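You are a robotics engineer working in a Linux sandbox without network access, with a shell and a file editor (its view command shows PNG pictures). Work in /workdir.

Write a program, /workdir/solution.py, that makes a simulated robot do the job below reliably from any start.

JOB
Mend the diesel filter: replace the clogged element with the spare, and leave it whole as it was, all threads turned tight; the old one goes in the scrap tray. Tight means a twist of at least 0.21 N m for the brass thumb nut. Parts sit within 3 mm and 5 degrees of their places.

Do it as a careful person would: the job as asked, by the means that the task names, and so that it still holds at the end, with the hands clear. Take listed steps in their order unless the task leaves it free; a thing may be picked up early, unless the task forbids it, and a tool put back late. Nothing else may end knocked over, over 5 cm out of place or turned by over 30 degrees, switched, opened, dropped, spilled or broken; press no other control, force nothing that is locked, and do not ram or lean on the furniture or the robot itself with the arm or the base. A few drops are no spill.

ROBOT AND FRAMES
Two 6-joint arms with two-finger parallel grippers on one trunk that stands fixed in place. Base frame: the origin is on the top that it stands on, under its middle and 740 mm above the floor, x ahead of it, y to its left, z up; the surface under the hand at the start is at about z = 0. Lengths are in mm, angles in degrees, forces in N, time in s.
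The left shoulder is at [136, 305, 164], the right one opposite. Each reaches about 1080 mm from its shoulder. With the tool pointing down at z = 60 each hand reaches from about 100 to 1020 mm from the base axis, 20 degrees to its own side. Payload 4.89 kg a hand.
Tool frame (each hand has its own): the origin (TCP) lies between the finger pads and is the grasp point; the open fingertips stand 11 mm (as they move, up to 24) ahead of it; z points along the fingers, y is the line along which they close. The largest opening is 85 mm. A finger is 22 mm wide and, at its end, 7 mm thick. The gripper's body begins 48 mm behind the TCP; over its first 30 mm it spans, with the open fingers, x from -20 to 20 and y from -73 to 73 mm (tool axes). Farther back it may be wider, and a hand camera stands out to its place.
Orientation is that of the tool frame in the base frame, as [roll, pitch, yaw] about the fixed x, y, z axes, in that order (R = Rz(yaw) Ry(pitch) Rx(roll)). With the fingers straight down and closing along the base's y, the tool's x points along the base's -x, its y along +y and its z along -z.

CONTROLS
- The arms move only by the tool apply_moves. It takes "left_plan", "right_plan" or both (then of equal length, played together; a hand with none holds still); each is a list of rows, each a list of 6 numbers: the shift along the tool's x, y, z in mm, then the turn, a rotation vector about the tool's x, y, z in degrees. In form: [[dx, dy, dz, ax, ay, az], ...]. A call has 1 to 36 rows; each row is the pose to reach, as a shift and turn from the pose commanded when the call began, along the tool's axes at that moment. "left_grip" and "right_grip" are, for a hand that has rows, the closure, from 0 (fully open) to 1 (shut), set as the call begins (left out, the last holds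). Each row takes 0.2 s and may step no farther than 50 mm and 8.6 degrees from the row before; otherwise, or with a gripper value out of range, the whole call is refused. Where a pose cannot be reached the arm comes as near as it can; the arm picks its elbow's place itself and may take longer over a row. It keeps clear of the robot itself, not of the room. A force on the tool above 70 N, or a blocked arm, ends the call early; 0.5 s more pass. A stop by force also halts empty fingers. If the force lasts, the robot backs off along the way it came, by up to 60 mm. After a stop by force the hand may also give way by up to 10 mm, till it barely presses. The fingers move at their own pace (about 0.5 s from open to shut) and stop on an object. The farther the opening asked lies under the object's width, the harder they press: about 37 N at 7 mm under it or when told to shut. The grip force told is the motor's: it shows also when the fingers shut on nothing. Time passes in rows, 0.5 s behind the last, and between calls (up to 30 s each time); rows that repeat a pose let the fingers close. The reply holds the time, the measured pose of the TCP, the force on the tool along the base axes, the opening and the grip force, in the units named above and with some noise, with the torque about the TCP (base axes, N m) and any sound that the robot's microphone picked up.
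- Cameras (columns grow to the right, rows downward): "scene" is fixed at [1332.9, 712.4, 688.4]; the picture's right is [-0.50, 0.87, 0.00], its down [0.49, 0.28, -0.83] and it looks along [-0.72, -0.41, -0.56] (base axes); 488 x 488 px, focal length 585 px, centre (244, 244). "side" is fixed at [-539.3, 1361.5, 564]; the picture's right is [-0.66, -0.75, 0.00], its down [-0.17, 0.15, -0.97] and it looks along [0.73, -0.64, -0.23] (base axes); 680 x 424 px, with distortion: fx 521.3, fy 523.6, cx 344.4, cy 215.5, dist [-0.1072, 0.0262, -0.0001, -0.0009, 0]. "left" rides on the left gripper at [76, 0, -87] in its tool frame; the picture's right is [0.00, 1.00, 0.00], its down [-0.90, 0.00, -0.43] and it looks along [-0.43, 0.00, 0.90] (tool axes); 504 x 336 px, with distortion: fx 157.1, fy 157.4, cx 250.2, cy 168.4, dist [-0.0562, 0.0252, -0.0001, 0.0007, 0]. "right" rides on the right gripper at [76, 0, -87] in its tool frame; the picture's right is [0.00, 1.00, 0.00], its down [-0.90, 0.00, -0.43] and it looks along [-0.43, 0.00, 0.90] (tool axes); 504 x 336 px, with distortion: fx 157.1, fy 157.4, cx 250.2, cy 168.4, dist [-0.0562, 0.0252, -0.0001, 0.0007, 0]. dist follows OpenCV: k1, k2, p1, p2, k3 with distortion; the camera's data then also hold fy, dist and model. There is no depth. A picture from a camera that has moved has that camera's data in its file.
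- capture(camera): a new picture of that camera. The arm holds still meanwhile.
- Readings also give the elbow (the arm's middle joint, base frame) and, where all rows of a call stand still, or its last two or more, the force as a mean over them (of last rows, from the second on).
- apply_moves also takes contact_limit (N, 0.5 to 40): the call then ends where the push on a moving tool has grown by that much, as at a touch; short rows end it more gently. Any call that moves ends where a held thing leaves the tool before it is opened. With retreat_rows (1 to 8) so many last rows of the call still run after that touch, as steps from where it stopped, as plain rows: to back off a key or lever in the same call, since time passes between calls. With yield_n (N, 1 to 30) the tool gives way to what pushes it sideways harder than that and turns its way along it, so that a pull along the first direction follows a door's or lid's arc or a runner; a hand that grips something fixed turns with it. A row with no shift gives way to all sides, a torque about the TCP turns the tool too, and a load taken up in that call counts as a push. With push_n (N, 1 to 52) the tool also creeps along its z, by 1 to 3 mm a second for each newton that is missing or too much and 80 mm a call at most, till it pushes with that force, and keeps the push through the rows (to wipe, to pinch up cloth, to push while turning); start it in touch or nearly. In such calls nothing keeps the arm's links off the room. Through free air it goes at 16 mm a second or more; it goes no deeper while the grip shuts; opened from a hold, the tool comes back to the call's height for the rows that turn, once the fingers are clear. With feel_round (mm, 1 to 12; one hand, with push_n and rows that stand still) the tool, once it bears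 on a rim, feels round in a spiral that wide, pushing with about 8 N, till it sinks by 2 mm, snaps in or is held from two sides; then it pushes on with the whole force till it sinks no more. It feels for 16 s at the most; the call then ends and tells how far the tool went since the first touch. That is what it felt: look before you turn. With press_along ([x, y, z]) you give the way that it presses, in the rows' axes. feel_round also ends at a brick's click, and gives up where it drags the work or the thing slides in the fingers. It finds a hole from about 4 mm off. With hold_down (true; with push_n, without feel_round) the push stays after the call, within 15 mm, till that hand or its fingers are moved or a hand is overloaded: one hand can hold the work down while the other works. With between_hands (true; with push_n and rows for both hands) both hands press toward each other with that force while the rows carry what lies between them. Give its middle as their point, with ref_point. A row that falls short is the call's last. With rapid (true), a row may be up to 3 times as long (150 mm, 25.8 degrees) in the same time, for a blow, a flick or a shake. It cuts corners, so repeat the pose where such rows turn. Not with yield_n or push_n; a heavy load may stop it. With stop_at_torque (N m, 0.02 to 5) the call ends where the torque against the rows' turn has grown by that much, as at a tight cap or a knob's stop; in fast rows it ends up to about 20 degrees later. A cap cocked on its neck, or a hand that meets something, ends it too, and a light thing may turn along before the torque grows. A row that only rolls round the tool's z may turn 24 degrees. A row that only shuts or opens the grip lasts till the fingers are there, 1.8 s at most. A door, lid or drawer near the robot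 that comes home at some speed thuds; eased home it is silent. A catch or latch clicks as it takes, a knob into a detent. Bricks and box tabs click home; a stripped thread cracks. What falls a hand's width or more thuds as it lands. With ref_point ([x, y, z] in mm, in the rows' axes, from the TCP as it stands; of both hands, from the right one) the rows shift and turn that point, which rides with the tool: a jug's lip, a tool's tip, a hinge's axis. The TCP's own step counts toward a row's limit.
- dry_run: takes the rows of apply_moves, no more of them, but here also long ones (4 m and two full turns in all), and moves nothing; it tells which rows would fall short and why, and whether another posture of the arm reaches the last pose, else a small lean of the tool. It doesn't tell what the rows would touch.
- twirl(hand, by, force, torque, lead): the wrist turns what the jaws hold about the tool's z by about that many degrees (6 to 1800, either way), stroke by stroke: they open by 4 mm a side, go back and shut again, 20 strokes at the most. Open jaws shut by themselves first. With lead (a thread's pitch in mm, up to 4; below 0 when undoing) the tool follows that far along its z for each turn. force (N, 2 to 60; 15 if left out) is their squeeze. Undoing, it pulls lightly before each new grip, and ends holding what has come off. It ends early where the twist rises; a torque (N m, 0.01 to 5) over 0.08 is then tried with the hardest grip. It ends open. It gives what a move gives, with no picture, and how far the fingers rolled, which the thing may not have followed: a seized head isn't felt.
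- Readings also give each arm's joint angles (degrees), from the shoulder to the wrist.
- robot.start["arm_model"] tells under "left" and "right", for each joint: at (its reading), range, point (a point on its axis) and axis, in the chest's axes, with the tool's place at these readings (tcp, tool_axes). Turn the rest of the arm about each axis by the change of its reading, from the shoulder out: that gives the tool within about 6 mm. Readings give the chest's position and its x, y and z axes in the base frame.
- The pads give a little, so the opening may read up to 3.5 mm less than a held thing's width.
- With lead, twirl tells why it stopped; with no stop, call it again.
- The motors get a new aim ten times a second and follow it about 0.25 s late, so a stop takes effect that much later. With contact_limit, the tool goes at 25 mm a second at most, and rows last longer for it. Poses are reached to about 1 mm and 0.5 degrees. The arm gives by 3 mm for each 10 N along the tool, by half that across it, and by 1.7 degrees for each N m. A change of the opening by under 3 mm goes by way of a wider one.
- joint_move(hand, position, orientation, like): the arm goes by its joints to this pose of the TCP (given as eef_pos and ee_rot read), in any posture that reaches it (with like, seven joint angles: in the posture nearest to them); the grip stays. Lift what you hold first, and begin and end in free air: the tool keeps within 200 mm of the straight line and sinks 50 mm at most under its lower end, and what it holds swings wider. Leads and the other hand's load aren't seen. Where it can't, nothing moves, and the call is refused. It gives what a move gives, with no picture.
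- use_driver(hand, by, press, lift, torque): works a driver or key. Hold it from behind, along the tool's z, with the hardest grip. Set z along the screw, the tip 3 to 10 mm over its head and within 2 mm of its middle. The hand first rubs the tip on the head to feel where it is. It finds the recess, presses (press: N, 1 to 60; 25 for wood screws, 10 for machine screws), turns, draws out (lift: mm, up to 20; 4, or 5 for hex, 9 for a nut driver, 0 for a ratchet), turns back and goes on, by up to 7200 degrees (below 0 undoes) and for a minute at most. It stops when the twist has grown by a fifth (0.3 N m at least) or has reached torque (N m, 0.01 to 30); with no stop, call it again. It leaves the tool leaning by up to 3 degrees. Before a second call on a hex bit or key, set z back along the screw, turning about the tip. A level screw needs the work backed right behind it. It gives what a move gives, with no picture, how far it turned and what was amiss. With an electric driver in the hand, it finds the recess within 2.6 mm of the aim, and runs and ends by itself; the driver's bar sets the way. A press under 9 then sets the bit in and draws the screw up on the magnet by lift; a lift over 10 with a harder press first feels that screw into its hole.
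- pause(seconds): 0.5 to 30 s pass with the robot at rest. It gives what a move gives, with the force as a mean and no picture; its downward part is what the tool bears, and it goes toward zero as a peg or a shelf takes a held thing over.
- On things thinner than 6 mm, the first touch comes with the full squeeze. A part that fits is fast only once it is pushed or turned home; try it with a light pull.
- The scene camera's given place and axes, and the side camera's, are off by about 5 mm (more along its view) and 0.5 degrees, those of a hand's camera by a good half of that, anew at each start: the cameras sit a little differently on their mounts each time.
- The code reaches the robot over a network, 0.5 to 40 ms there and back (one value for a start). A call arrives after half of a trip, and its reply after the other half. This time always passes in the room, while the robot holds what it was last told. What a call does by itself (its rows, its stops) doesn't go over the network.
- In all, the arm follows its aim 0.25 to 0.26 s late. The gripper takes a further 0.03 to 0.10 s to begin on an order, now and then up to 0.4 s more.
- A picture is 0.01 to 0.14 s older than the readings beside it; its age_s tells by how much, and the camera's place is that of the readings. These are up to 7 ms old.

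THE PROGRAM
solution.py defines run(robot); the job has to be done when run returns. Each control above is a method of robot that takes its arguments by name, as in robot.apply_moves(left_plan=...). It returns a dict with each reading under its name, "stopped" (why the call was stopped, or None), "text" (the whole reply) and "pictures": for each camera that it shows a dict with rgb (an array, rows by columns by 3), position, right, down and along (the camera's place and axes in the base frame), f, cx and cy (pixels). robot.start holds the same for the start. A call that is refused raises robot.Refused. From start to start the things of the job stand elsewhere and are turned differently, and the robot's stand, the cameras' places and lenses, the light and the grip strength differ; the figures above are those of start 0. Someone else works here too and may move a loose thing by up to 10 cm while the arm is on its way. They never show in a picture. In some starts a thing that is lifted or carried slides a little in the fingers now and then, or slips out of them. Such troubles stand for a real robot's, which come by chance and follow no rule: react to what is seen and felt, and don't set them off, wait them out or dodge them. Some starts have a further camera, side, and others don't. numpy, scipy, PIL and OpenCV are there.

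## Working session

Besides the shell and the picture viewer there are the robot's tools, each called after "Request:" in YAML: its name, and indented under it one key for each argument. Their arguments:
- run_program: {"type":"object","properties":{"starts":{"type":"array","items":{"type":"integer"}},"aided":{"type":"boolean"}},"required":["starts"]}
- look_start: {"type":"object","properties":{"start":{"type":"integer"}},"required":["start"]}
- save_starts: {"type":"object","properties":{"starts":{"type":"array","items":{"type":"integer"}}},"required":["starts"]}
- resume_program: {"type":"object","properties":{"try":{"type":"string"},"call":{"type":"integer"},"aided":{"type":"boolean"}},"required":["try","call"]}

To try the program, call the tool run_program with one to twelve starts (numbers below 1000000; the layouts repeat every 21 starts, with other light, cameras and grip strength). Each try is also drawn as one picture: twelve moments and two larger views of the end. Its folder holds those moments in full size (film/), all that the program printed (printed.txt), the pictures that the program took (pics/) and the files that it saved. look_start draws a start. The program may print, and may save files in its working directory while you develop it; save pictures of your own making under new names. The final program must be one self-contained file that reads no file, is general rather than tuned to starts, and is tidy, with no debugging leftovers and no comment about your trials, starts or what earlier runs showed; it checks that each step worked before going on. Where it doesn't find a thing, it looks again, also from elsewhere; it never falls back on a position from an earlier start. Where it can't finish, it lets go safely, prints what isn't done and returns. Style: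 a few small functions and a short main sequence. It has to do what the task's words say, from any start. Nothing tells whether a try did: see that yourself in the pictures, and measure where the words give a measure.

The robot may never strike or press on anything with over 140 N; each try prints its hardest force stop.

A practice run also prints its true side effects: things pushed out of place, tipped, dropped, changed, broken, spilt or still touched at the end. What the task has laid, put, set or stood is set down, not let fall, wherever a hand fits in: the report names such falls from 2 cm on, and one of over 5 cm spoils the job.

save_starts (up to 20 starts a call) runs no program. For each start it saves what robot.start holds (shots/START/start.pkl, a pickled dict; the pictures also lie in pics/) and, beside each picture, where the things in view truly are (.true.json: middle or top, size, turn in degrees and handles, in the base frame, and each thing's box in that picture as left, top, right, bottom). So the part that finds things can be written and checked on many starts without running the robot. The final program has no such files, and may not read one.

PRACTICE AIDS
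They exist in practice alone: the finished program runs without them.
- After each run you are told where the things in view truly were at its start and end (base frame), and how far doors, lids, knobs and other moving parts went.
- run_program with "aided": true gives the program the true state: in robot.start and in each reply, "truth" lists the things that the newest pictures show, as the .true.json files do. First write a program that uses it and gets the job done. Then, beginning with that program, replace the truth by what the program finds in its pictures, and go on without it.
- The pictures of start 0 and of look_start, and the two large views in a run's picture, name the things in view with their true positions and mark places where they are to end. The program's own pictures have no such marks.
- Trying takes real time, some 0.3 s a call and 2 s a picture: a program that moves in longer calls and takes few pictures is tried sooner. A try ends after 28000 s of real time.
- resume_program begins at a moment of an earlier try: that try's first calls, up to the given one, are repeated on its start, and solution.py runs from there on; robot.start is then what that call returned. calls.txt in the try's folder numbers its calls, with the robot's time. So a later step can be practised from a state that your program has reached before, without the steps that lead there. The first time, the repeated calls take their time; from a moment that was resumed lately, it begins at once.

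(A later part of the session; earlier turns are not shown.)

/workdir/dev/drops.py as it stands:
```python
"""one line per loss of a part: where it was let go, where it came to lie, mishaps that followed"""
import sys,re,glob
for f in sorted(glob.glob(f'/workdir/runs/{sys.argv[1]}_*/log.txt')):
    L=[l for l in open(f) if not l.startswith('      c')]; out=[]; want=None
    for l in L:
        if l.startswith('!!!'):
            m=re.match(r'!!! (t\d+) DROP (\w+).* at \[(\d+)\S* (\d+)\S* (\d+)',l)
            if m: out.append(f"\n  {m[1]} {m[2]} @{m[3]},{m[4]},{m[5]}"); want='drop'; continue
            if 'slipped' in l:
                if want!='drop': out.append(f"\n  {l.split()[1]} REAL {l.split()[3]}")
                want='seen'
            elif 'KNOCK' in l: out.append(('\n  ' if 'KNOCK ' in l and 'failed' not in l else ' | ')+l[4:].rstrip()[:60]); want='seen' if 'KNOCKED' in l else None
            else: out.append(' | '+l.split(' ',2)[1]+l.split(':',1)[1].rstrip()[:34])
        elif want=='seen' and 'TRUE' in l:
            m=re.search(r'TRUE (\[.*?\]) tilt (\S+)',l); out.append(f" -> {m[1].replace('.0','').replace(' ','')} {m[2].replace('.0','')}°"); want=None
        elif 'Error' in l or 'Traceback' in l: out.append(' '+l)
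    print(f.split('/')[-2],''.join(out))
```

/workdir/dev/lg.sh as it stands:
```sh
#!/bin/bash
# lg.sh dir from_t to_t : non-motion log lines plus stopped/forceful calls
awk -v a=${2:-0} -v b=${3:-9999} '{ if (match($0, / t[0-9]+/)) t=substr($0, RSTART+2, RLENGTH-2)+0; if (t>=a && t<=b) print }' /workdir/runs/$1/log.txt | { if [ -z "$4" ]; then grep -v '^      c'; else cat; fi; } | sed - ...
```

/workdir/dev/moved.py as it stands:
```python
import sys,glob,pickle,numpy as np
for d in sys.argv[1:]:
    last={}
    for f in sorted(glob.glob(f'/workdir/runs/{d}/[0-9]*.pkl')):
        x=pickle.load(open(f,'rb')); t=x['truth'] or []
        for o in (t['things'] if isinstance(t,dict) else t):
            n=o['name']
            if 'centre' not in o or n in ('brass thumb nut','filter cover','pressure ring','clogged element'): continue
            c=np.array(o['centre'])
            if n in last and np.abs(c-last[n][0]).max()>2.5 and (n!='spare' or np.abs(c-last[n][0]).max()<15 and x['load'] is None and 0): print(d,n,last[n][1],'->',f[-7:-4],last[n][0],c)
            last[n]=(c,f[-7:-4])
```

Request:
run_program:
  starts: [140,141,142,143,144,145,146,152]
  aided: true

```text
start 140: the program ran to its end; ended at 919 s after 804 calls; force stops 0; side effects: none; picture: runs/038_start140/film.png
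truly, at the start (base frame, mm): spare middle [894.0, 406.0, 32.0], turned 158.0 degrees; filter cover middle [830.0, 320.0, 76.0], turned -180.0 degrees; brass thumb nut middle [830.0, 320.0, 124.0], turned -180.0 degrees; scrap tray top [671.0, 380.0, 4.0], turned -7.0 degrees; model boat leaflet middle [469.0, -20.0, 133.0], turned -90.0 degrees; fuse box leaflet middle [820.0, -81.0, 133.0], turned 0.0 degrees; large orange fuse middle [624.0, -265.0, 23.0], turned -90.0 degrees; cabin roof middle [322.0, -20.0, 21.0], turned -90.0 degrees; roof rest middle [322.0, -20.0, 6.0], turned -90.0 degrees; large blue fuse middle [624.0, -305.0, 23.0], turned -90.0 degrees; diesel filter leaflet middle [851.0, 139.0, 133.0], turned 178.0 degrees; blue cabin middle [290.0, 390.0, 17.0], turned -90.0 degrees; scrap tray middle [671.0, 380.0, 15.0], turned 173.0 degrees
truly, at the end (base frame, mm): spare middle [796.0, 415.0, 103.0], turned 173.0 degrees; pressure ring middle [488.0, 412.0, 6.0], turned -179.0 degrees; filter cover middle [799.0, 427.0, 41.0], turned -177.0 degrees; brass thumb nut middle [501.0, 292.0, 8.0], turned 97.0 degrees; clogged element middle [699.0, 390.0, 36.0], turned 180.0 degrees; scrap tray top [671.0, 380.0, 4.0], turned -7.0 degrees; model boat leaflet middle [469.0, -20.0, 133.0], turned -90.0 degrees; scrap tray middle [671.0, 380.0, 15.0], turned 173.0 degrees; diesel filter leaflet middle [851.0, 139.0, 133.0], turned 178.0 degrees; fuse box leaflet middle [820.0, -81.0, 133.0], turned 0.0 degrees; large orange fuse middle [624.0, -265.0, 23.0], turned -90.0 degrees; cabin roof middle [322.0, -20.0, 21.0], turned -90.0 degrees; roof rest middle [322.0, -20.0, 6.0], turned -90.0 degrees; large blue fuse middle [624.0, -305.0, 23.0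], turned -90.0 degrees
truly, parts that move: nutcracker lever turns from 0 (shut) to 76 (open) degrees: -0 at the start, -0 to -0 on the way, -0 at the end
put_aside pressure ring: it slipped out of the fingers
fit spare element: it slipped out of the fingers
fit spare element: it slipped out of the fingers
fit spare element: it is nowhere to be seen
fit spare element: it is nowhere to be seen
fit spare element: it is nowhere to be seen
fit spare element: it is nowhere to be seen
fit spare element: it is nowhere to be seen
fit spare element: it is nowhere to be seen
fit spare element: it is nowhere to be seen
fit spare element: it is nowhere to be seen
Not done: fit spare element
Not done: fit pressure ring
Not done: fit cover
Not done: screw down thumb nut

start 141: the program ran to its end; ended at 717 s after 590 calls; force stops 0; side effects: none; picture: runs/038_start141/film.png
truly, at the start (base frame, mm): spare middle [859.0, 431.0, 32.0], turned -94.0 degrees; filter cover middle [830.0, 320.0, 76.0], turned -180.0 degrees; brass thumb nut middle [830.0, 320.0, 124.0], turned -180.0 degrees; scrap tray top [686.0, 367.0, 4.0], turned 8.0 degrees; model boat leaflet middle [469.0, -20.0, 133.0], turned -90.0 degrees; cabin roof middle [322.0, -20.0, 21.0], turned -90.0 degrees; roof rest middle [322.0, -20.0, 6.0], turned -90.0 degrees
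truly, at the end (base frame, mm): spare middle [830.0, 320.0, 67.0], turned -94.0 degrees; filter cover middle [830.0, 319.0, 76.0], turned 100.0 degrees; brass thumb nut middle [830.0, 320.0, 131.0], turned 103.0 degrees; clogged element middle [690.0, 368.0, 36.0], turned 180.0 degrees; scrap tray top [686.0, 367.0, 4.0], turned 8.0 degrees; diesel filter leaflet middle [810.0, 134.0, 133.0], turned -178.0 degrees; model boat leaflet middle [469.0, -20.0, 133.0], turned -90.0 degrees; scrap tray middle [686.0, 367.0, 15.0], turned -172.0 degrees; cabin roof middle [322.0, -20.0, 21.0], turned -90.0 degrees; roof rest middle [322.0, -20.0, 6.0], turned -90.0 degrees
put_aside thumb nut: it slipped out of the fingers
put_aside pressure ring: it slipped out of the fingers
scrap clogged element: it slipped out of the fingers
fit pressure ring: it slipped out of the fingers
fit cover: it slipped out of the fingers
fit cover: it slipped out of the fingers

start 142: the program ran to its end; ended at 675 s after 555 calls; force stops 0; side effects: none; picture: runs/038_start142/film.png
truly, at the start (base frame, mm): spare middle [912.0, 416.0, 32.0], turned 147.0 degrees; filter cover middle [830.0, 320.0, 76.0], turned -180.0 degrees; brass thumb nut middle [830.0, 320.0, 124.0], turned -180.0 degrees; scrap tray top [673.0, 383.0, 4.0], turned -19.0 degrees; model boat leaflet middle [469.0, -20.0, 133.0], turned -90.0 degrees; scrap tray middle [673.0, 383.0, 15.0], turned 161.0 degrees; cabin roof middle [322.0, -20.0, 21.0], turned -90.0 degrees; roof rest middle [322.0, -20.0, 6.0], turned -90.0 degrees
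truly, at the end (base frame, mm): spare middle [830.0, 320.0, 67.0], turned 147.0 degrees; filter cover middle [831.0, 319.0, 76.0], turned 180.0 degrees; brass thumb nut middle [830.0, 320.0, 131.0], turned -45.0 degrees; clogged element middle [674.0, 380.0, 36.0], turned 179.0 degrees; scrap tray top [673.0, 384.0, 4.0], turned -19.0 degrees; diesel filter leaflet middle [820.0, 144.0, 133.0], turned -180.0 degrees; model boat leaflet middle [469.0, -20.0, 133.0], turned -90.0 degrees; scrap tray middle [673.0, 384.0, 15.0], turned 161.0 degrees; cabin roof middle [322.0, -20.0, 21.0], turned -90.0 degrees
truly, parts that move: nutcracker lever turns from 0 (shut) to 76 (open) degrees: -0 at the start, -0 to -0 on the way, -0 at the end
put_aside thumb nut: it slipped out of the fingers
put_aside cover: it slipped out of the fingers
put_aside cover: it slipped out of the fingers
fit pressure ring: it slipped out of the fingers
screw_down thumb nut: it slipped out of the fingers

start 143: the program ran to its end; ended at 447 s after 348 calls; force stops 0; side effects: none; picture: runs/038_start143/film.png
truly, at the start (base frame, mm): spare middle [953.0, 277.0, 32.0], turned 83.0 degrees; filter cover middle [830.0, 320.0, 76.0], turned -180.0 degrees; brass thumb nut middle [830.0, 320.0, 124.0], turned -180.0 degrees; scrap tray top [680.0, 366.0, 4.0], turned -29.0 degrees; model boat leaflet middle [469.0, -20.0, 133.0], turned -90.0 degrees; fuse box leaflet middle [820.0, -81.0, 133.0], turned 0.0 degrees; blue cabin middle [290.0, 390.0, 17.0], turned -90.0 degrees; red cabin middle [290.0, 280.0, 21.0], turned -90.0 degrees; large orange fuse middle [624.0, -265.0, 23.0], turned -90.0 degrees; cabin roof middle [322.0, -20.0, 21.0], turned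 -90.0 degrees; roof rest middle [322.0, -20.0, 6.0], turned -90.0 degrees; diesel filter leaflet middle [840.0, 131.0, 133.0], turned 180.0 degrees; large blue fuse middle [624.0, -305.0, 23.0], turned -90.0 degrees; scrap tray middle [680.0, 366.0, 15.0], turned 151.0 degrees
truly, at the end (base frame, mm): spare middle [829.0, 320.0, 67.0], turned 128.0 degrees; filter cover middle [830.0, 321.0, 76.0], turned 180.0 degrees; brass thumb nut middle [830.0, 320.0, 131.0], turned 97.0 degrees; clogged element middle [682.0, 363.0, 36.0], turned 175.0 degrees; scrap tray top [680.0, 366.0, 4.0], turned -29.0 degrees; model boat leaflet middle [469.0, -20.0, 133.0], turned -90.0 degrees; diesel filter leaflet middle [840.0, 131.0, 133.0], turned 180.0 degrees; scrap tray middle [680.0, 366.0, 15.0], turned 151.0 degrees; fuse box leaflet middle [820.0, -81.0, 133.0], turned 0.0 degrees; large orange fuse middle [624.0, -265.0, 23.0], turned -90.0 degrees; cabin roof middle [322.0, -20.0, 21.0], turned -90.0 degrees; roof rest middle [322.0, -20.0, 6.0], turned -90.0 degrees; large blue fuse middle [624.0, -305.0, 23.0], turned -90.0 degrees; black relay middle [570.0, -320.0, 26.0], turned 0.0 degrees
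truly, parts that move: nutcracker lever turns from 0 (shut) to 76 (open) degrees: -0 at the start, -0 to -0 on the way, -0 at the end

start 144: the program ran to its end; ended at 375 s after 283 calls; force stops 0; side effects: none; picture: runs/038_start144/film.png
truly, at the start (base frame, mm): spare middle [842.0, 442.0, 32.0], turned 116.0 degrees; filter cover middle [830.0, 320.0, 76.0], turned -180.0 degrees; brass thumb nut middle [830.0, 320.0, 124.0], turned -180.0 degrees; scrap tray top [625.0, 338.0, 4.0], turned -19.0 degrees; model boat leaflet middle [469.0, -20.0, 133.0], turned -90.0 degrees; cabin roof middle [322.0, -20.0, 21.0], turned -90.0 degrees; model hull middle [205.0, -20.0, 26.0], turned -90.0 degrees; blue cabin middle [290.0, 390.0, 17.0], turned -90.0 degrees; red cabin middle [290.0, 280.0, 21.0], turned -90.0 degrees
truly, at the end (base frame, mm): spare middle [830.0, 321.0, 67.0], turned 116.0 degrees; filter cover middle [830.0, 321.0, 76.0], turned 180.0 degrees; brass thumb nut middle [830.0, 320.0, 131.0], turned 98.0 degrees; clogged element middle [620.0, 343.0, 36.0], turned 180.0 degrees; scrap tray top [625.0, 338.0, 4.0], turned -19.0 degrees; model boat leaflet middle [469.0, -20.0, 133.0], turned -90.0 degrees; diesel filter leaflet middle [835.0, 136.0, 133.0], turned 179.0 degrees; cabin roof middle [322.0, -20.0, 21.0], turned -90.0 degrees; scrap tray middle [625.0, 338.0, 15.0], turned 161.0 degrees; model hull middle [205.0, -20.0, 26.0], turned -90.0 degrees; red cabin middle [290.0, 280.0, 21.0], turned -90.0 degrees

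start 145: the program ran to its end; ended at 552 s after 442 calls; force stops 0; side effects: none; picture: runs/038_start145/film.png
truly, at the start (base frame, mm): spare middle [908.0, 428.0, 32.0], turned -100.0 degrees; filter cover middle [830.0, 320.0, 76.0], turned -180.0 degrees; brass thumb nut middle [830.0, 320.0, 124.0], turned -180.0 degrees; scrap tray top [676.0, 387.0, 4.0], turned -24.0 degrees; model boat leaflet middle [469.0, -20.0, 133.0], turned -90.0 degrees; scrap tray middle [676.0, 387.0, 15.0], turned 156.0 degrees; cabin roof middle [322.0, -20.0, 21.0], turned -90.0 degrees; roof rest middle [322.0, -20.0, 6.0], turned -90.0 degrees
truly, at the end (base frame, mm): spare middle [829.0, 320.0, 67.0], turned -102.0 degrees; filter cover middle [830.0, 320.0, 76.0], turned 139.0 degrees; brass thumb nut middle [830.0, 320.0, 131.0], turned 112.0 degrees; clogged element middle [674.0, 386.0, 36.0], turned 179.0 degrees; scrap tray top [676.0, 387.0, 4.0], turned -24.0 degrees; diesel filter leaflet middle [857.0, 142.0, 133.0], turned 179.0 degrees; model boat leaflet middle [469.0, -20.0, 133.0], turned -90.0 degrees; scrap tray middle [676.0, 387.0, 15.0], turned 156.0 degrees; cabin roof middle [322.0, -20.0, 21.0], turned -90.0 degrees
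truly, parts that move: nutcracker lever turns from 0 (shut) to 76 (open) degrees: -0 at the start, -0 to -0 on the way, -0 at the end
put_aside pressure ring: it slipped out of the fingers
fit cover: it slipped out of the fingers
screw_down thumb nut: it slipped out of the fingers
screw_down thumb nut: it slipped out of the fingers

start 146: the program ran to its end; ended at 945 s after 752 calls; force stops 0; side effects: none; picture: runs/038_start146/film.png
truly, at the start (base frame, mm): spare middle [996.0, 389.0, 32.0], turned 56.0 degrees; filter cover middle [830.0, 320.0, 76.0], turned -180.0 degrees; brass thumb nut middle [830.0, 320.0, 124.0], turned -180.0 degrees; scrap tray top [613.0, 348.0, 4.0], turned 5.0 degrees; model boat leaflet middle [469.0, -20.0, 133.0], turned -90.0 degrees; blue cabin middle [290.0, 390.0, 17.0], turned -90.0 degrees; red cabin middle [290.0, 280.0, 21.0], turned -90.0 degrees; scrap tray middle [613.0, 348.0, 15.0], turned -175.0 degrees; cabin roof middle [322.0, -20.0, 21.0], turned -90.0 degrees
truly, at the end (base frame, mm): spare middle [829.0, 320.0, 67.0], turned 51.0 degrees; filter cover middle [831.0, 320.0, 76.0], turned -180.0 degrees; brass thumb nut middle [830.0, 320.0, 131.0], turned -130.0 degrees; clogged element middle [625.0, 364.0, 36.0], turned 178.0 degrees; scrap tray top [611.0, 348.0, 4.0], turned 5.0 degrees; diesel filter leaflet middle [840.0, 131.0, 133.0], turned 180.0 degrees; model boat leaflet middle [469.0, -20.0, 133.0], turned -90.0 degrees; scrap tray middle [611.0, 348.0, 15.0], turned -175.0 degrees; cabin roof middle [322.0, -20.0, 21.0], turned -90.0 degrees
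truly, parts that move: nutcracker lever turns from 0 (shut) to 76 (open) degrees: -0 at the start, -0 to -0 on the way, -0 at the end; kitchen scale tare button slides from 0 (shut) to 2 (open) mm: -0 at the start, -0 to -0 on the way, -0 at the end; candle drawer slides from 0 (shut) to 335 (open) mm: 0 at the start, 0 to 0 on the way, 0 at the end
put_aside cover: it slipped out of the fingers
scrap clogged element: it slipped out of the fingers
fit spare element: it slipped out of the fingers
screw_down thumb nut: it slipped out of the fingers
screw_down thumb nut: the fingers have met something on the way down
screw_down thumb nut: the fingers have met something on the way down
screw_down thumb nut: it slipped out of the fingers

start 152: the program ran to its end; ended at 525 s after 430 calls; force stops 0; side effects: none; picture: runs/038_start152/film.png
truly, at the start (base frame, mm): spare middle [992.0, 305.0, 32.0], turned 166.0 degrees; filter cover middle [830.0, 320.0, 76.0], turned -180.0 degrees; brass thumb nut middle [830.0, 320.0, 124.0], turned -180.0 degrees; scrap tray top [633.0, 409.0, 4.0], turned -6.0 degrees; model boat leaflet middle [469.0, -20.0, 133.0], turned -90.0 degrees; fuse box leaflet middle [820.0, -81.0, 133.0], turned 0.0 degrees; large orange fuse middle [624.0, -265.0, 23.0], turned -90.0 degrees; cabin roof middle [322.0, -20.0, 21.0], turned -90.0 degrees; roof rest middle [322.0, -20.0, 6.0], turned -90.0 degrees; large blue fuse middle [624.0, -305.0, 23.0], turned -90.0 degrees; black relay middle [570.0, -320.0, 26.0], turned 0.0 degrees; diesel filter leaflet middle [830.0, 143.0, 133.0], turned -180.0 degrees; blue cabin middle [290.0, 390.0, 17.0], turned -90.0 degrees
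truly, at the end (base frame, mm): spare middle [830.0, 321.0, 67.0], turned -179.0 degrees; filter cover middle [830.0, 321.0, 76.0], turned -179.0 degrees; brass thumb nut middle [830.0, 320.0, 131.0], turned 104.0 degrees; clogged element middle [630.0, 408.0, 36.0], turned 180.0 degrees; scrap tray top [633.0, 409.0, 4.0], turned -6.0 degrees; model boat leaflet middle [469.0, -20.0, 133.0], turned -90.0 degrees; diesel filter leaflet middle [830.0, 143.0, 133.0], turned -180.0 degrees; fuse box leaflet middle [820.0, -81.0, 133.0], turned 0.0 degrees; large orange fuse middle [624.0, -265.0, 23.0], turned -90.0 degrees; scrap tray middle [633.0, 409.0, 15.0], turned 174.0 degrees; cabin roof middle [322.0, -20.0, 21.0], turned -90.0 degrees; roof rest middle [322.0, -20.0, 6.0], turned -90.0 degrees; large blue fuse middle [624.0, -305.0, 23.0], turned -90.0 degrees; black relay middle [570.0, -320.0, 26.0], turned 0.0 degrees
truly, parts that move: nutcracker lever turns from 0 (shut) to 76 (open) degrees: -0 at the start, -0 to -0 on the way, -0 at the end
put_aside thumb nut: it slipped out of the fingers
put_aside cover: it slipped out of the fingers
screw_down thumb nut: it slipped out of the fingers
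```

```bash
cd /workdir; python dev/drops.py 038 | cut -c1-170; python dev/moved.py $(ls runs | grep ^038); dev/lg.sh 038_start140 270 400 | cut -c1-140 | head -24
```

```text
038_start140 
  t187 pressure @521,403,182 -> [512,422,6] 0°
  t273 spare @878,385,215 -> [865,436,22] 90°
  t319 spare @793,420,143 -> [796,415,103] 89° | t454 it is nowhere to be seen | t518 it is nowhere to be seen | t586 it is nowhere to be seen | t651 it is nowhere to be 
038_start141 
  t126 thumb @526,304,82 -> [527,305,8] 0°
  t238 pressure @416,281,37 -> [417,269,6] 0°
  t309 clogged @690,364,116 -> [691,365,36] 0°
  t422 pressure @363,266,70 -> [359,272,6] 0°
  t497 cover @577,397,225 -> [530,405,30] 90°
  t570 cover @764,339,228 -> [501,352,29] 90°
038_start142 
  t129 thumb @488,316,148 -> [489,317,8] 0°
  t209 cover @814,424,92 -> [814,424,41] 0°
  t244 cover @815,423,74 -> [814,424,41] 0°
  t409 pressure @502,424,75 -> [502,425,6] 0°
  t517 thumb @593,318,176 -> [588,325,8] 180°
038_start143 
038_start144 
038_start145 
  t186 pressure @490,398,58 -> [492,400,6] 0°
  t356 cover @830,320,216 -> [830,320,91] 9°
  t428 REAL thumb -> [544,268,8] 0°
  t463 thumb @538,279,32 -> [537,280,8] 0°
038_start146 
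  t161 cover @825,436,193 -> [825,436,41] 0°
  t260 clogged @610,347,66 -> [610,348,36] 0°
  t322 spare @937,365,212 -> [943,374,32] 0°
  t474 thumb @596,319,177 -> [581,300,20] 90° | t658 the fingers have met something on | t722 the fingers have met something on
  t752 thumb @429,334,28 -> [430,319,8] 180°
038_start152 
  t125 thumb @465,317,148 -> [466,317,8] 0°
  t200 cover @826,435,151 -> [832,421,41] 0°
  t442 REAL thumb -> [462,347,8] 0°
35 t271 best_heading spare -> (0 -0.00)
!!! t273 DROP spare element at [878.8 385.7 215.2] [0 -0]
!!! t276 fit spare element: it slipped out of the fingers
38 t284 search spare -> (0.44 [864.5 435.6 22] [-0.1 1 0]) TRUE [865, 436, 22] tilt 90
41 t290 search spare -> (0.46 [864.4 435.6 22] [-0.1 1 0]) TRUE [865, 436, 22] tilt 90
41 t290 propped_pose spare -> (0.49 [864.4 436.8 22.2] [-0.1 1 0.1]) TRUE [865, 436, 22] tilt 90
41 t290 spot spare -> ([864.4 435.6 22] [-0.1 1 0]) TRUE [865, 436, 22] tilt 90
41 t290 best_heading spare -> (3.07 20)
43 t304 search spare -> (0.65 [864.3 435.7 22] [-0 1 0]) TRUE [865, 436, 22] tilt 90
43 t304 spot spare -> ([864.3 435.7 22] [-0 1 0]) TRUE [865, 436, 22] tilt 90
43 t304 best_heading spare -> (2.80 20)
44 t317 free_spot spare -> [393.3 328.1]
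44 t317 best_heading spare -> (-75 0.00)
!!! t319 DROP spare element at [793.1 420.4 143.2] [-75 0]
!!! t322 fit spare element: it slipped out of the fingers
47 t332 search spare -> (0.20 [648.5 414.6 36] [-0 -0 1]) TRUE [796, 415, 103] tilt 89
50 t338 search spare -> (0.16 [705.8 407.1 36] [0 -0 1]) TRUE [796, 415, 103] tilt 89
50 t338 propped_pose spare -> (0.05 [703.8 409.8 25.7] [0.1 -0 1]) TRUE [796, 415, 103] tilt 89
53 t348 search spare -> (0.19 [650.7 341.6 36] [-0 -0 1]) TRUE [796, 415, 103] tilt 89
56 t355 search spare -> (0.17 [698.4 339.9 36] [-0 0 1]) TRUE [796, 415, 103] tilt 89
56 t355 propped_pose spare -> (0.06 [700.6 342.4 26.9] [-0 0.2 1]) TRUE [796, 415, 103] tilt 89
59 t363 search spare -> (0.22 [697.6 338.4 36] [-0 0 1]) TRUE [796, 415, 103] tilt 89
62 t370 search spare -> (0.19 [641.1 346 36] [-0 0 1]) TRUE [796, 415, 103] tilt 89
62 t370 propped_pose spare -> (0.08 [642.3 345.3 31.2] [-0 0 1]) TRUE [796, 415, 103] tilt 89
```

```bash
cd /workdir && ls -la . dev | head -120 && wc -l dev/main.py && diff dev/main.py dev/main_v8.py && echo same
```

```text
.:
total 88
drwxr-xr-x   7 agent agent  4096 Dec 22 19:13 .
drwxr-xr-x  22 root  root   4096 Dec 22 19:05 ..
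drwxr-xr-x   2 agent agent  4096 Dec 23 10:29 dev
drwxr-xr-x   2 agent agent  4096 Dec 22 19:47 pics
drwxr-xr-x 139 agent agent  4096 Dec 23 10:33 runs
drwxr-xr-x  23 agent agent  4096 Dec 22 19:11 shots
-rw-r--r--   1 agent agent 59422 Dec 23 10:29 solution.py
drwxr-xr-x   3 agent agent  4096 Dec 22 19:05 start0

dev:
total 34416
drwxr-xr-x 2 agent agent     4096 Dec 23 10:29 .
drwxr-xr-x 7 agent agent     4096 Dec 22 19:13 ..
-rw-r--r-- 1 agent agent      611 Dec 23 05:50 bumps.py
-rw-r--r-- 1 agent agent 34638004 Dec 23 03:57 charts.pkl
-rw-r--r-- 1 agent agent      680 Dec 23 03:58 crop.py
-rw-r--r-- 1 agent agent      588 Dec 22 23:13 data.py
-rw-r--r-- 1 agent agent      810 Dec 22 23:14 draw.py
-rw-r--r-- 1 agent agent     1189 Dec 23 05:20 drops.py
-rw-r--r-- 1 agent agent     1100 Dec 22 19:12 e1.py
-rw-r--r-- 1 agent agent      888 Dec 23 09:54 e10.py
-rw-r--r-- 1 agent agent      473 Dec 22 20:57 e2.py
-rw-r--r-- 1 agent agent      827 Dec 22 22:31 e3.py
-rw-r--r-- 1 agent agent     1737 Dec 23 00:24 e4.py
-rw-r--r-- 1 agent agent     1064 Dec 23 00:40 e5.py
-rw-r--r-- 1 agent agent     1430 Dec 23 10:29 e6.py
-rw-r--r-- 1 agent agent     3135 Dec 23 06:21 e7.py
-rw-r--r-- 1 agent agent      696 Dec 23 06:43 e8.py
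-rw-r--r-- 1 agent agent      941 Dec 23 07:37 e9.py
-rw-r--r-- 1 agent agent      667 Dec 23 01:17 ed.py
-rw-r--r-- 1 agent agent     6585 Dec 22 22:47 f1.py
-rwxr-xr-x 1 agent agent      534 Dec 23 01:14 lg.sh
-rw-r--r-- 1 agent agent     3229 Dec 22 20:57 lib.py
-rw-r--r-- 1 agent agent    54666 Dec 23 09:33 main.py
-rw-r--r-- 1 agent agent    40850 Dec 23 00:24 main_v1.py
-rw-r--r-- 1 agent agent    47077 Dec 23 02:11 main_v3.py
-rw-r--r-- 1 agent agent    47999 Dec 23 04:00 main_v3b.py
-rw-r--r-- 1 agent agent    51034 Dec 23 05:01 main_v4.py
-rw-r--r-- 1 agent agent    52173 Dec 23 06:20 main_v5.py
-rw-r--r-- 1 agent agent    52783 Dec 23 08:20 main_v6.py
-rw-r--r-- 1 agent agent    53795 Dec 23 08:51 main_v7.py
-rw-r--r-- 1 agent agent    54666 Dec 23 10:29 main_v8.py
-rwxr-xr-x 1 agent agent      233 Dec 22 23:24 mk.sh
-rw-r--r-- 1 agent agent      851 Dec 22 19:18 mont.py
-rw-r--r-- 1 agent agent      653 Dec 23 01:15 moved.py
-rw-r--r-- 1 agent agent      685 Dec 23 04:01 off.py
-rw-r--r-- 1 agent agent      719 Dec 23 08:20 restore.py
-rw-r--r-- 1 agent agent    12827 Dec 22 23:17 vis.py
-rw-r--r-- 1 agent agent     3326 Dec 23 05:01 wrap.py
1124 dev/main.py
same
```

```bash
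cd /workdir && sed -n 1,420p dev/main.py
```

```text
"""Mend the diesel filter with the left arm.

The filter is a stack on one stud: element, pressure ring, cover, thumb nut. It is taken apart, the clogged element
goes into the scrap tray, and the stack is built up again on the spare. Lengths are in mm, angles in degrees.
"""
from collections import namedtuple

import cv2
import numpy as np
from scipy import ndimage
from scipy.optimize import least_squares
from scipy.spatial.transform import Rotation

# cap: the thickness of an end cap. face, flank: colours. hold: the TCP over the foot when held. seat: the foot's
# height in the whole filter. mouth: how far over the foot the stud meets the bore; under the nut's foot is a boss.
Part = namedtuple("Part", "name radius height cap face flank hold seat mouth")
NUT = Part("thumb nut", 15.7, 10.4, 0, "yellow", "yellow", 22.4, 120.6, -4.6)
COVER = Part("cover", 29, 80, 0, "red", "red", 70, 35, 77)
RING = Part("pressure ring", 17.1, 11.7, 0, "blue", "blue", 26, 99, 0)
CLOGGED = Part("clogged element", 22, 64, 0, "dark", "dark", 57, 35, 0)
SPARE = Part("spare element", 22, 64, 4, "grey", "yellow", 57, 35, 0)
ONE_WAY_UP = (NUT, COVER)
BORE, STUD_TOP, THREAD_START, PITCH = 4.8, 129, 128.6, 1.25
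TRAY_HALF, TRAY_RIM, TRAY_FLOOR = 63, 30, 4
TIGHT = 0.34  # N m, with a margin over the twist asked for

FINGER, WRIST, REACH = 24, 242, 900  # fingertips ahead of the TCP, wrist behind it, wrist from the shoulder
WRIST_LINK, WRIST_ASIDE = 100, 133  # the wrist from the forearm's end, and from the arm's plane
FOLDED, STRETCHED = 260, 808  # the forearm's end from the shoulder
MAX_LEAN = 55
HIGH, TURNING, LOW = 320, 240, 180  # the TCP with the hand over the whole table, the camera so, the hand over the stud
LOOSE_TOP, LEEWAY = 90, 22  # the tallest loose thing's top; the clearance under a carried part
STROKE, MAX_YAW = 320, 172
YAWS = np.arange(-135, 136, 15)
UP = np.array([0.0, 0.0, 1.0])
WOOD = np.array([0.21, -0.35, 5.0])


class Mishap(Exception):
    """A step went wrong and may be tried again."""


def unit(vectors):
    return vectors / (np.linalg.norm(vectors, axis=-1, keepdims=True) + 1e-9)


def apart(places, other):
    return np.linalg.norm(places[..., :2] - other[:2], axis=-1)


def ramp(value, zero, one):
    return np.clip((value - zero) / (one - zero), 0, 1)


def grid(centre, reach, step):
    ticks = np.arange(-reach, reach + step / 2, step)
    return centre[:2] + np.stack(np.meshgrid(ticks, ticks), -1).reshape(-1, 2)


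def at_height(places, z):
    return np.concatenate([places[..., :2], np.zeros_like(places[..., :1]) + np.asarray(z)[..., None]], -1)


def level(degrees):
    """Horizontal unit vectors."""
    angle = np.radians(degrees)
    return np.stack([np.cos(angle), np.sin(angle), 0 * angle], -1)


def tool_axes(heading):
    """A heading is the hand's yaw and its lean about the closing line; at (0, 0) the fingers point down."""
    return Rotation.from_euler("yz", [180 - heading[1], heading[0]], degrees=True).as_matrix()


def extent(part, axis, across):
    """What the fingers span when they close on a part along a direction: its length or its diameter."""
    return part.height - min(part.mouth, 0) if abs(axis @ across) > 0.7 else 2 * part.radius


def is_tall(part):
    return part.height > part.radius


def opening(width):
    return min(width + 22, 85)


# Seeing

def tints(rgb):
    """Log red/green, log blue/green and log green."""
    red, green, blue = np.moveaxis(np.log(rgb + 8.0), -1, 0)
    return np.stack([red - green, blue - green, green], -1)


class View:
    """A picture with its camera, and its pixels sorted by their colour against that of the table's wood."""

    def __init__(self, picture, wood=WOOD, mount=np.zeros(6)):
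        self.picture = picture
        self.rgb = cv2.GaussianBlur(np.asarray(picture["rgb"], np.float32), (0, 0), 0.6)
        red, blue, light = np.moveaxis(tints(self.rgb) - wood, -1, 0)
        glare = ramp(self.rgb[..., 1], 225, 245)
        self.colours = dict(
            wood=ramp(np.hypot(red / 0.09, blue / 0.13), 1.3, 0.7) * ramp(light, -1.0, -0.7),
            red=ramp(red, 0.25, 0.45),
            blue=ramp(red, -0.2, -0.35) * ramp(blue, 0.35, 0.5),
            yellow=np.maximum(ramp(blue, -0.15, -0.35) * ramp(red, 0.6, 0.4), glare),
            grey=np.maximum(ramp(np.hypot(red + 0.15, blue - 0.25), 0.28, 0.16) * ramp(light, -1.3, -1.0), glare),
            dark=ramp(light, -0.4, -0.8) * ramp(np.hypot(red, blue - 0.1), 0.35, 0.25))
        self.remount(mount)

    def remount(self, mount):
        """Correct the camera's given pose by a shift and a turn in its own axes."""
        axes = np.array([self.picture[key] for key in ("right", "down", "along")], float).T
        self.eye = np.array(self.picture["position"], float) + axes @ mount[:3]
        self.axes = axes @ Rotation.from_rotvec(mount[3:], degrees=True).as_matrix()

    def project(self, points):
        lens = self.picture
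        x, y, z = np.moveaxis((points - self.eye) @ self.axes, -1, 0)
        x, y = np.clip(np.stack([x, y]) / np.maximum(z, 1e-3), -3, 3)
        k1, k2, p1, p2, k3 = lens.get("dist", [0] * 5)
        square = x * x + y * y
        gain = 1 + square * (k1 + square * (k2 + square * k3))
        column = lens["f"] * (x * gain + 2 * p1 * x * y + p2 * (square + 2 * x * x)) + lens["cx"]
        row = lens.get("fy", lens["f"]) * (y * gain + 2 * p2 * x * y + p1 * (square + 2 * y * y)) + lens["cy"]
        return np.stack([column, row], -1) - 0.5

    def shows(self, colour, points):
        """How much each point looks like the colour; 0 outside the picture."""
        column, row = np.moveaxis(np.round(self.project(points)).astype(int), -1, 0)
        inside = row.clip(0, self.rgb.shape[0] - 1), column.clip(0, self.rgb.shape[1] - 1)
        return self.colours[colour][inside] * (inside[0] == row) * (inside[1] == column)

    def sample(self, pixels):
        return cv2.remap(self.rgb, pixels.astype(np.float32), None, cv2.INTER_LINEAR, borderMode=cv2.BORDER_REPLICATE)

    def contrast(self, pixels, normals):
        return np.linalg.norm(self.sample(pixels + normals) - self.sample(pixels - normals), axis=-1)

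    def trace(self, points, pieces):
        """Pixel, normal and length in the picture of short pieces of a line."""
        pixels = self.project(points)
        runs = 10 * (self.project(points + pieces / 10) - pixels)
        return pixels, unit(runs)[..., ::-1] * [1, -1], np.linalg.norm(runs, axis=-1)

    def edge_match(self, points, pieces):
        """The share of each line that runs along edges in the picture."""
        pixels, normals, lengths = self.trace(points, pieces)
        step = np.maximum(self.contrast(pixels, normals) - self.contrast(pixels, normals[..., ::-1] * [1, -1]), 0)
        return np.average(step / (step + 15), 1, lengths + 1e-6)


class Cylinders:
    """A part at many poses, as one view sees it."""

    def __init__(self, view, part, middles, axes):
        self.view, self.part, self.middles = view, part, middles[:, None]
        to_eye = view.eye - middles
        over = np.sum(to_eye * axes, -1, keepdims=True)
        aside = to_eye - over * axes
        distance = np.linalg.norm(aside, axis=-1, keepdims=True) + 1e-9
        self.axes = (axes * np.where(over < 0, -1, 1))[:, None]
        self.near = (aside / distance)[:, None]
        self.side = np.cross(self.axes, self.near)
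        self.half = np.arccos(np.minimum(part.radius / distance, 1))  # of the flank that is in sight
        self.face_area = np.pi * part.radius * np.maximum(np.abs(over) - part.height / 2, 0)[:, 0]
        self.flank_area = 2 * part.height * np.maximum(distance - part.radius, 0)[:, 0] + 1e-9

    def points(self, radius, angle, height):
        angle, radius, height = (np.asarray(value)[..., None] for value in (angle, radius, height))
        return self.middles + radius * (np.cos(angle) * self.near + np.sin(angle) * self.side) + height * self.axes

    def outline(self, n):
        """Points and pieces along the face's far rim, the bore, both rims of the flank and its two sides."""
        part, half, top, m = self.part, self.half, self.part.height / 2, n // 4
        sweep, counts = np.linspace(-1, 1, 2 * n + 1)[1::2], [n, n // 2, 2 * n + 2 * m]
        angle = np.hstack([np.pi + (np.pi - half) * sweep, 0 * half + np.pi * sweep[::2], half * sweep, half * sweep,
                           np.repeat(half, m, 1), np.repeat(-half, m, 1)])
        radius = np.repeat([part.radius, BORE, part.radius], counts)
        height = np.r_[np.repeat([top, top - part.cap, part.cap - top], [n + n // 2, n, n]),
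                       np.tile(np.linspace(-0.7, 0.7, m), 2) * top]
        faced = self.face_area[:, None] > 0
        arcs = np.repeat(np.hstack([(np.pi - half) * faced, 2 * np.pi * faced, half]), counts, 1) * 2 / n
        pieces = self.points(radius * arcs, angle + np.pi / 2, 0) - self.middles
        pieces[:, -2 * m:] = self.axes * part.height / m
        return self.points(radius, angle, height), pieces

    def colour_match(self):
        part = self.part
        face = self.points(0.7 * part.radius, np.arange(8) * np.pi / 4, part.height / 2)
        flank = self.points(part.radius, self.half * np.tile([-0.6, 0, 0.6], 3),
                            np.repeat([-0.3, 0, 0.3], 3) * part.height)
        shares = [self.view.shows(part.face, face).mean(1), self.view.shows(part.flank, flank).mean(1)]
        return np.average(shares, 0, np.sqrt([self.face_area, self.flank_area]))


def match(view, part, middles, axes=UP):
    """How well the view agrees with the part at each pose, from 0 to 1."""
    axes = np.broadcast_to(axes, middles.shape)
    colour = Cylinders(view, part, middles, axes).colour_match()
    likely = np.argsort(-colour)[:8000]
    score = np.zeros(len(middles))
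    score[likely] = view.edge_match(*Cylinders(view, part, middles[likely], axes[likely]).outline(12))
    return score * colour


def refine(model, guess, spread):
    """Adjust values till the outlines of model(values), a list of (view, part, middle, axis), lie on edges."""
    def traces(values):
        return [(view, *view.trace(*(a[0] for a in Cylinders(view, part, middle[None], axis[None]).outline(24))))
                for view, part, middle, axis in model(values)]

    values, spread = np.array(guess, float), np.array(spread, float)
    for reach in (3, 3, 2, 2, 1.5, 1.5, 1, 1):
        lines = traces(values)
        pixels, normals, lengths = (np.concatenate([line[k] for line in lines]) for k in (1, 2, 3))
        shifts = np.linspace(-reach - 1, reach + 1, 41)
        steps = np.vstack([view.contrast(at[:, None] + shifts[:, None] * across[:, None], across[:, None])
                           for view, at, across, _ in lines])
        peak = steps.max(1)
        crest = np.maximum(steps - 0.8 * peak[:, None], 1e-9)
        gaps = crest @ shifts / crest.sum(1)
        weights = np.minimum(lengths, 4) / 3 * peak / (peak + 20) * ramp(np.abs(gaps), reach + 0.5, 0)
        slopes = 100 * np.array([np.sum((np.vstack([line[1] for line in traces(values + nudge)]) - pixels) * normals, 1)
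                                 for nudge in np.diag(spread) / 100])
        values += spread * np.linalg.solve(slopes * weights @ slopes.T + np.eye(len(values)),
                                           slopes @ (weights * gaps) + (guess - values) / spread)
    return values


def agreement(views, part, middles, axes):
    return np.sort([match(view, part, middles, axes) for view in views], 0)[-3:].mean(0) if views else 0


def best_pose(views, part, middles, axes, earlier=(), propped=False):
    """The score, middle and axis of the pose that most views agree on and that the earlier views do not show."""
    def scores(middles, axes):
        return agreement(views, part, middles, axes) - agreement(earlier, part, middles, axes)

    def placed(change):
        return middles[best] + change[:3], Rotation.from_rotvec(change[3:], degrees=True).apply(axes[best])

    best = np.argmax(scores(middles, axes) * (0.9 + 0.1 * np.abs(axes[:, 2])))
    spread = [5, 5, 5, 10, 10, 10] if propped else [5, 5, 1e-3, 1e-3, 1e-3, 10]
    middle, axis = placed(refine(lambda change: [(view, part, *placed(change)) for view in views], np.zeros(6), spread))
    return scores(middle[None], axis)[0], middle, axis


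def propped_pose(views, part, near, earlier):
    """The score, middle and axis of a part that leans on something or lies on top of it."""
    step = part.radius / 5
    middles = np.vstack([at_height(grid(near, 3 * step, step), near[2] + step * rise) for rise in range(-2, 8)])
    axes = np.vstack([tool_axes((yaw, lean))[:, 2] for lean in range(90, 181, 15) for yaw in range(0, 360, 15)])
    return best_pose(views, part, np.repeat(middles, len(axes), 0), np.tile(axes, (len(middles), 1)), earlier, True)


def seated(part, places):
    return at_height(places, part.seat + part.height / 2)


def filter_match(view, places):
    return sum(match(view, part, seated(part, places)) for part in (COVER, NUT)) / 2


def filter_places(views, centre, reach):
    """Places where the views agree on a closed filter, with their scores, the likeliest first."""
    places, size = grid(centre, reach, 4), reach // 2 + 1
    scores = np.mean([ndimage.maximum_filter(filter_match(view, places).reshape(size, size), 5) for view in views], 0)
    scores = scores.ravel()
    for _ in range(5):
        best = np.argmax(scores)
        yield places[best], scores[best]
        scores[apart(places, places[best]) < 80] = -1


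def calibrate(views, near):
    """The stud's place and the hand camera's mounting error, from views all round the closed filter."""
    def model(values):
        for view in views:
            view.remount(values[2:])
        return [(view, part, seated(part, values[:2]), UP) for view in views for part in (NUT, COVER)]

    def misses(values):
        model(values)
        pixels = [view.project(seated(NUT, values[:2])) for view in views]
        return np.r_[2 * np.ravel(np.subtract(pixels, seen)), (values - guess) / spread]

    places = grid(near, 24, 1)
    seen = [view.project(seated(NUT, places[np.argmax(filter_match(view, places))])) for view in views]
    guess, spread = np.r_[near, np.zeros(6)], np.array([50, 50, 2.5, 2.5, 2.5, 0.3, 0.3, 0.3])
    values = refine(model, least_squares(misses, guess, loss="soft_l1").x, spread)
    return values[:2], values[2:]


def wood_tint(views, stud):
    """The table's colour, taken round the filter."""
    points = at_height(stud, 0) + np.vstack([radius * level(np.arange(0, 360, 6)) for radius in (70, 85, 100)])
    return np.median(np.vstack([tints(view.sample(view.project(points[None]))[0]) for view in views]), 0)


def tray_match(view, poses):
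    """How well the view agrees with the square tray at each (x, y, turn)."""
    outward = level(poses[:, 2:] + np.repeat([0, 90, 180, 270], 5))
    along = np.cross(UP, outward)
    rim = TRAY_HALF * (outward + np.tile(np.linspace(-0.7, 0.7, 5), 4)[:, None] * along)
    middles = at_height(poses, TRAY_RIM)[:, None]
    inside, outside = (view.shows("wood", middles + scale * rim).mean(1) for scale in (0.8, 1.3))
    colour = (1 - inside) * np.minimum(outside + 0.3, 1)
    likely = np.argsort(-colour)[:8000]
    score = np.zeros(len(poses))
    score[likely] = view.edge_match((middles + rim)[likely], along[likely])
    return score * colour


def find_tray(view, around, reach):
    best = np.r_[around[:2], 45]
    for reach, step, turns in ((reach, 6, np.arange(-45, 45, 7.5)), (8, 1.5, np.arange(-8, 9, 2))):
        poses = np.vstack([at_height(grid(best, reach, step), best[2] + turn) for turn in turns])
        scores = tray_match(view, poses)
        best = poses[np.argmax(scores)]
    return scores.max(), best


def slid(hold, changes):
    """A held part's middle and axis in the tool's frame, after a shift and a turn about the closing line."""
    turns = Rotation.from_rotvec(changes[..., 3:] * [0, 1, 0], degrees=True)
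    return changes[..., :3] + turns.apply(hold[0]), turns.apply(hold[1])


def find_slide(view, arm, hold):
    """The score of the shift and turn by which the part has most likely slid in the fingers, and these."""
    def placed(changes):
        middles, axes = slid(hold, changes)
        return arm.position + middles @ arm.axes.T, axes @ arm.axes.T

    part = arm.load
    turns = np.arange(-36, 37, 3) if is_tall(part) else 0
    changes = np.stack(np.meshgrid(np.arange(-12, 13), 0, np.arange(-12, 31, 1.5), turns), -1).reshape(-1, 4)
    plausible = np.exp(-np.sum((changes / [25, 1, 100, 70]) ** 2, 1))
    best = changes[np.argmax(match(view, part, *placed(changes)) * plausible)]
    best = refine(lambda change: [(view, part, *placed(change))], best, [4, 1, 4, 5 if is_tall(part) else 0.1])
    return match(view, part, *placed(best[None]))[0], best


# Moving

class Arm:
    """The left arm. aim is the pose commanded, position and axes the pose measured."""

    def __init__(self, robot):
        self.robot, self.load, self.lost, self.width = robot, None, None, 0
        self.shoulder = np.add(robot.start["arm_model"]["left"]["point"][0], robot.start["chest position"])
        self.read(robot.start)
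        self.aim, self.aim_axes, self.heading = self.position, self.axes, self.heading_of(self.axes)

    def read(self, reply):
        self.position = np.array(reply["left_eef_pos"], float)
        self.axes = Rotation.from_euler("xyz", reply["left_ee_rot"], degrees=True).as_matrix()
        self.gap, self.twist = reply["left_finger_gap"], reply["left_ft_torque"][2]
        self.joints = reply["left_joint angles"]

    def heading_of(self, axes):
        yaw = np.degrees(np.arctan2(-axes[0, 1], axes[1, 1]))
        yaw += 360 * round((self.joints[-1] - self.joints[0] - yaw) / 360)
        return yaw, np.degrees(np.arctan2(-axes[2, 0], -axes[2, 2]))

    def rows(self, poses):
        """Poses of (x, y, z, yaw, lean) as rows of a plan."""
        turns = Rotation.from_matrix([self.aim_axes.T @ tool_axes(pose[3:]) for pose in poses]).as_rotvec(degrees=True)
        long_way = np.abs(poses[:, 3:4] - self.heading_of(self.aim_axes)[0]) > 180
        return np.c_[(poses[:, :3] - self.aim) @ self.aim_axes, turns - 360 * unit(turns) * long_way]

    def play(self, rows, **options):
        """Play rows; True if the touch or twist that the options ask for has ended them."""
        reply = self.robot.apply_moves(left_plan=rows.tolist(), **options)
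        self.read(reply)
        self.aim = self.aim + self.aim_axes @ rows[-1, :3]
        self.aim_axes = self.aim_axes @ Rotation.from_rotvec(rows[-1, 3:], degrees=True).as_matrix()
        stopped, fell_short = reply["stopped"] or "", np.linalg.norm(self.aim - self.position) > 8
        if stopped or fell_short or {"yield_n", "push_n"} & set(options):
            self.aim, self.aim_axes = self.position, self.axes
        if self.load and (self.gap < self.width - 8 or "left the tool" in stopped):
            self.load, self.lost = None, self.load
            raise Mishap("it slipped out of the fingers")
        if (stopped or fell_short) and not options:
            self.heading = self.heading_of(self.axes)
            raise Mishap(stopped or "the arm fell short")
        return bool(stopped)

    def move(self, position, heading=None, step=None, **options):
        """Go straight to a pose in rows of step mm; True if a touch has ended the move."""
        self.heading = self.heading if heading is None else heading
        start, end = np.r_[self.aim, self.heading_of(self.aim_axes)], np.r_[position, self.heading]
        shift, turn = (np.linalg.norm(change) for change in np.split(end - start, [3]))
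        poses = np.linspace(start, end, int(max(shift / (step or (35 if self.load else 45)), turn / 8)) + 2)[1:]
        return any(self.play(self.rows(call), **options) for call in np.array_split(poses, len(poses) // 30 + 1))

    def touch_down(self, height, step=4, limit=3, **options):
        """Lower the TCP towards a height; True if a touch has ended that."""
        return self.move(at_height(self.aim, height), step=step, contact_limit=limit, **options)

    def rise(self, height):
        """Go up, and in or out as far as a stretched or folded arm must."""
        if self.aim[2] < height - 3:
            outward = unit(at_height(self.aim - self.shoulder, 0))
            goals = [at_height(self.aim, height) + shift * outward for shift in sorted(range(-150, 151, 5), key=abs)]
            self.move(min(goals, key=lambda goal: self.strain(goal, self.aim_axes)))

    def nearest(self, position):
        """The position, moved along the line from the shoulder till the plumb hand reaches it."""
        farthest = np.sqrt(REACH ** 2 - (position[2] + WRIST - self.shoulder[2]) ** 2)
        distance = apart(position, self.shoulder)
        share = np.clip(distance, FOLDED, farthest) / distance
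        return at_height(self.shoulder + share * (position - self.shoulder), position[2])

    def travel(self, position, heading):
        """Go up and across; a hand that leans much hangs plumb on the way."""
        self.rise(min(position[2], TURNING))
```

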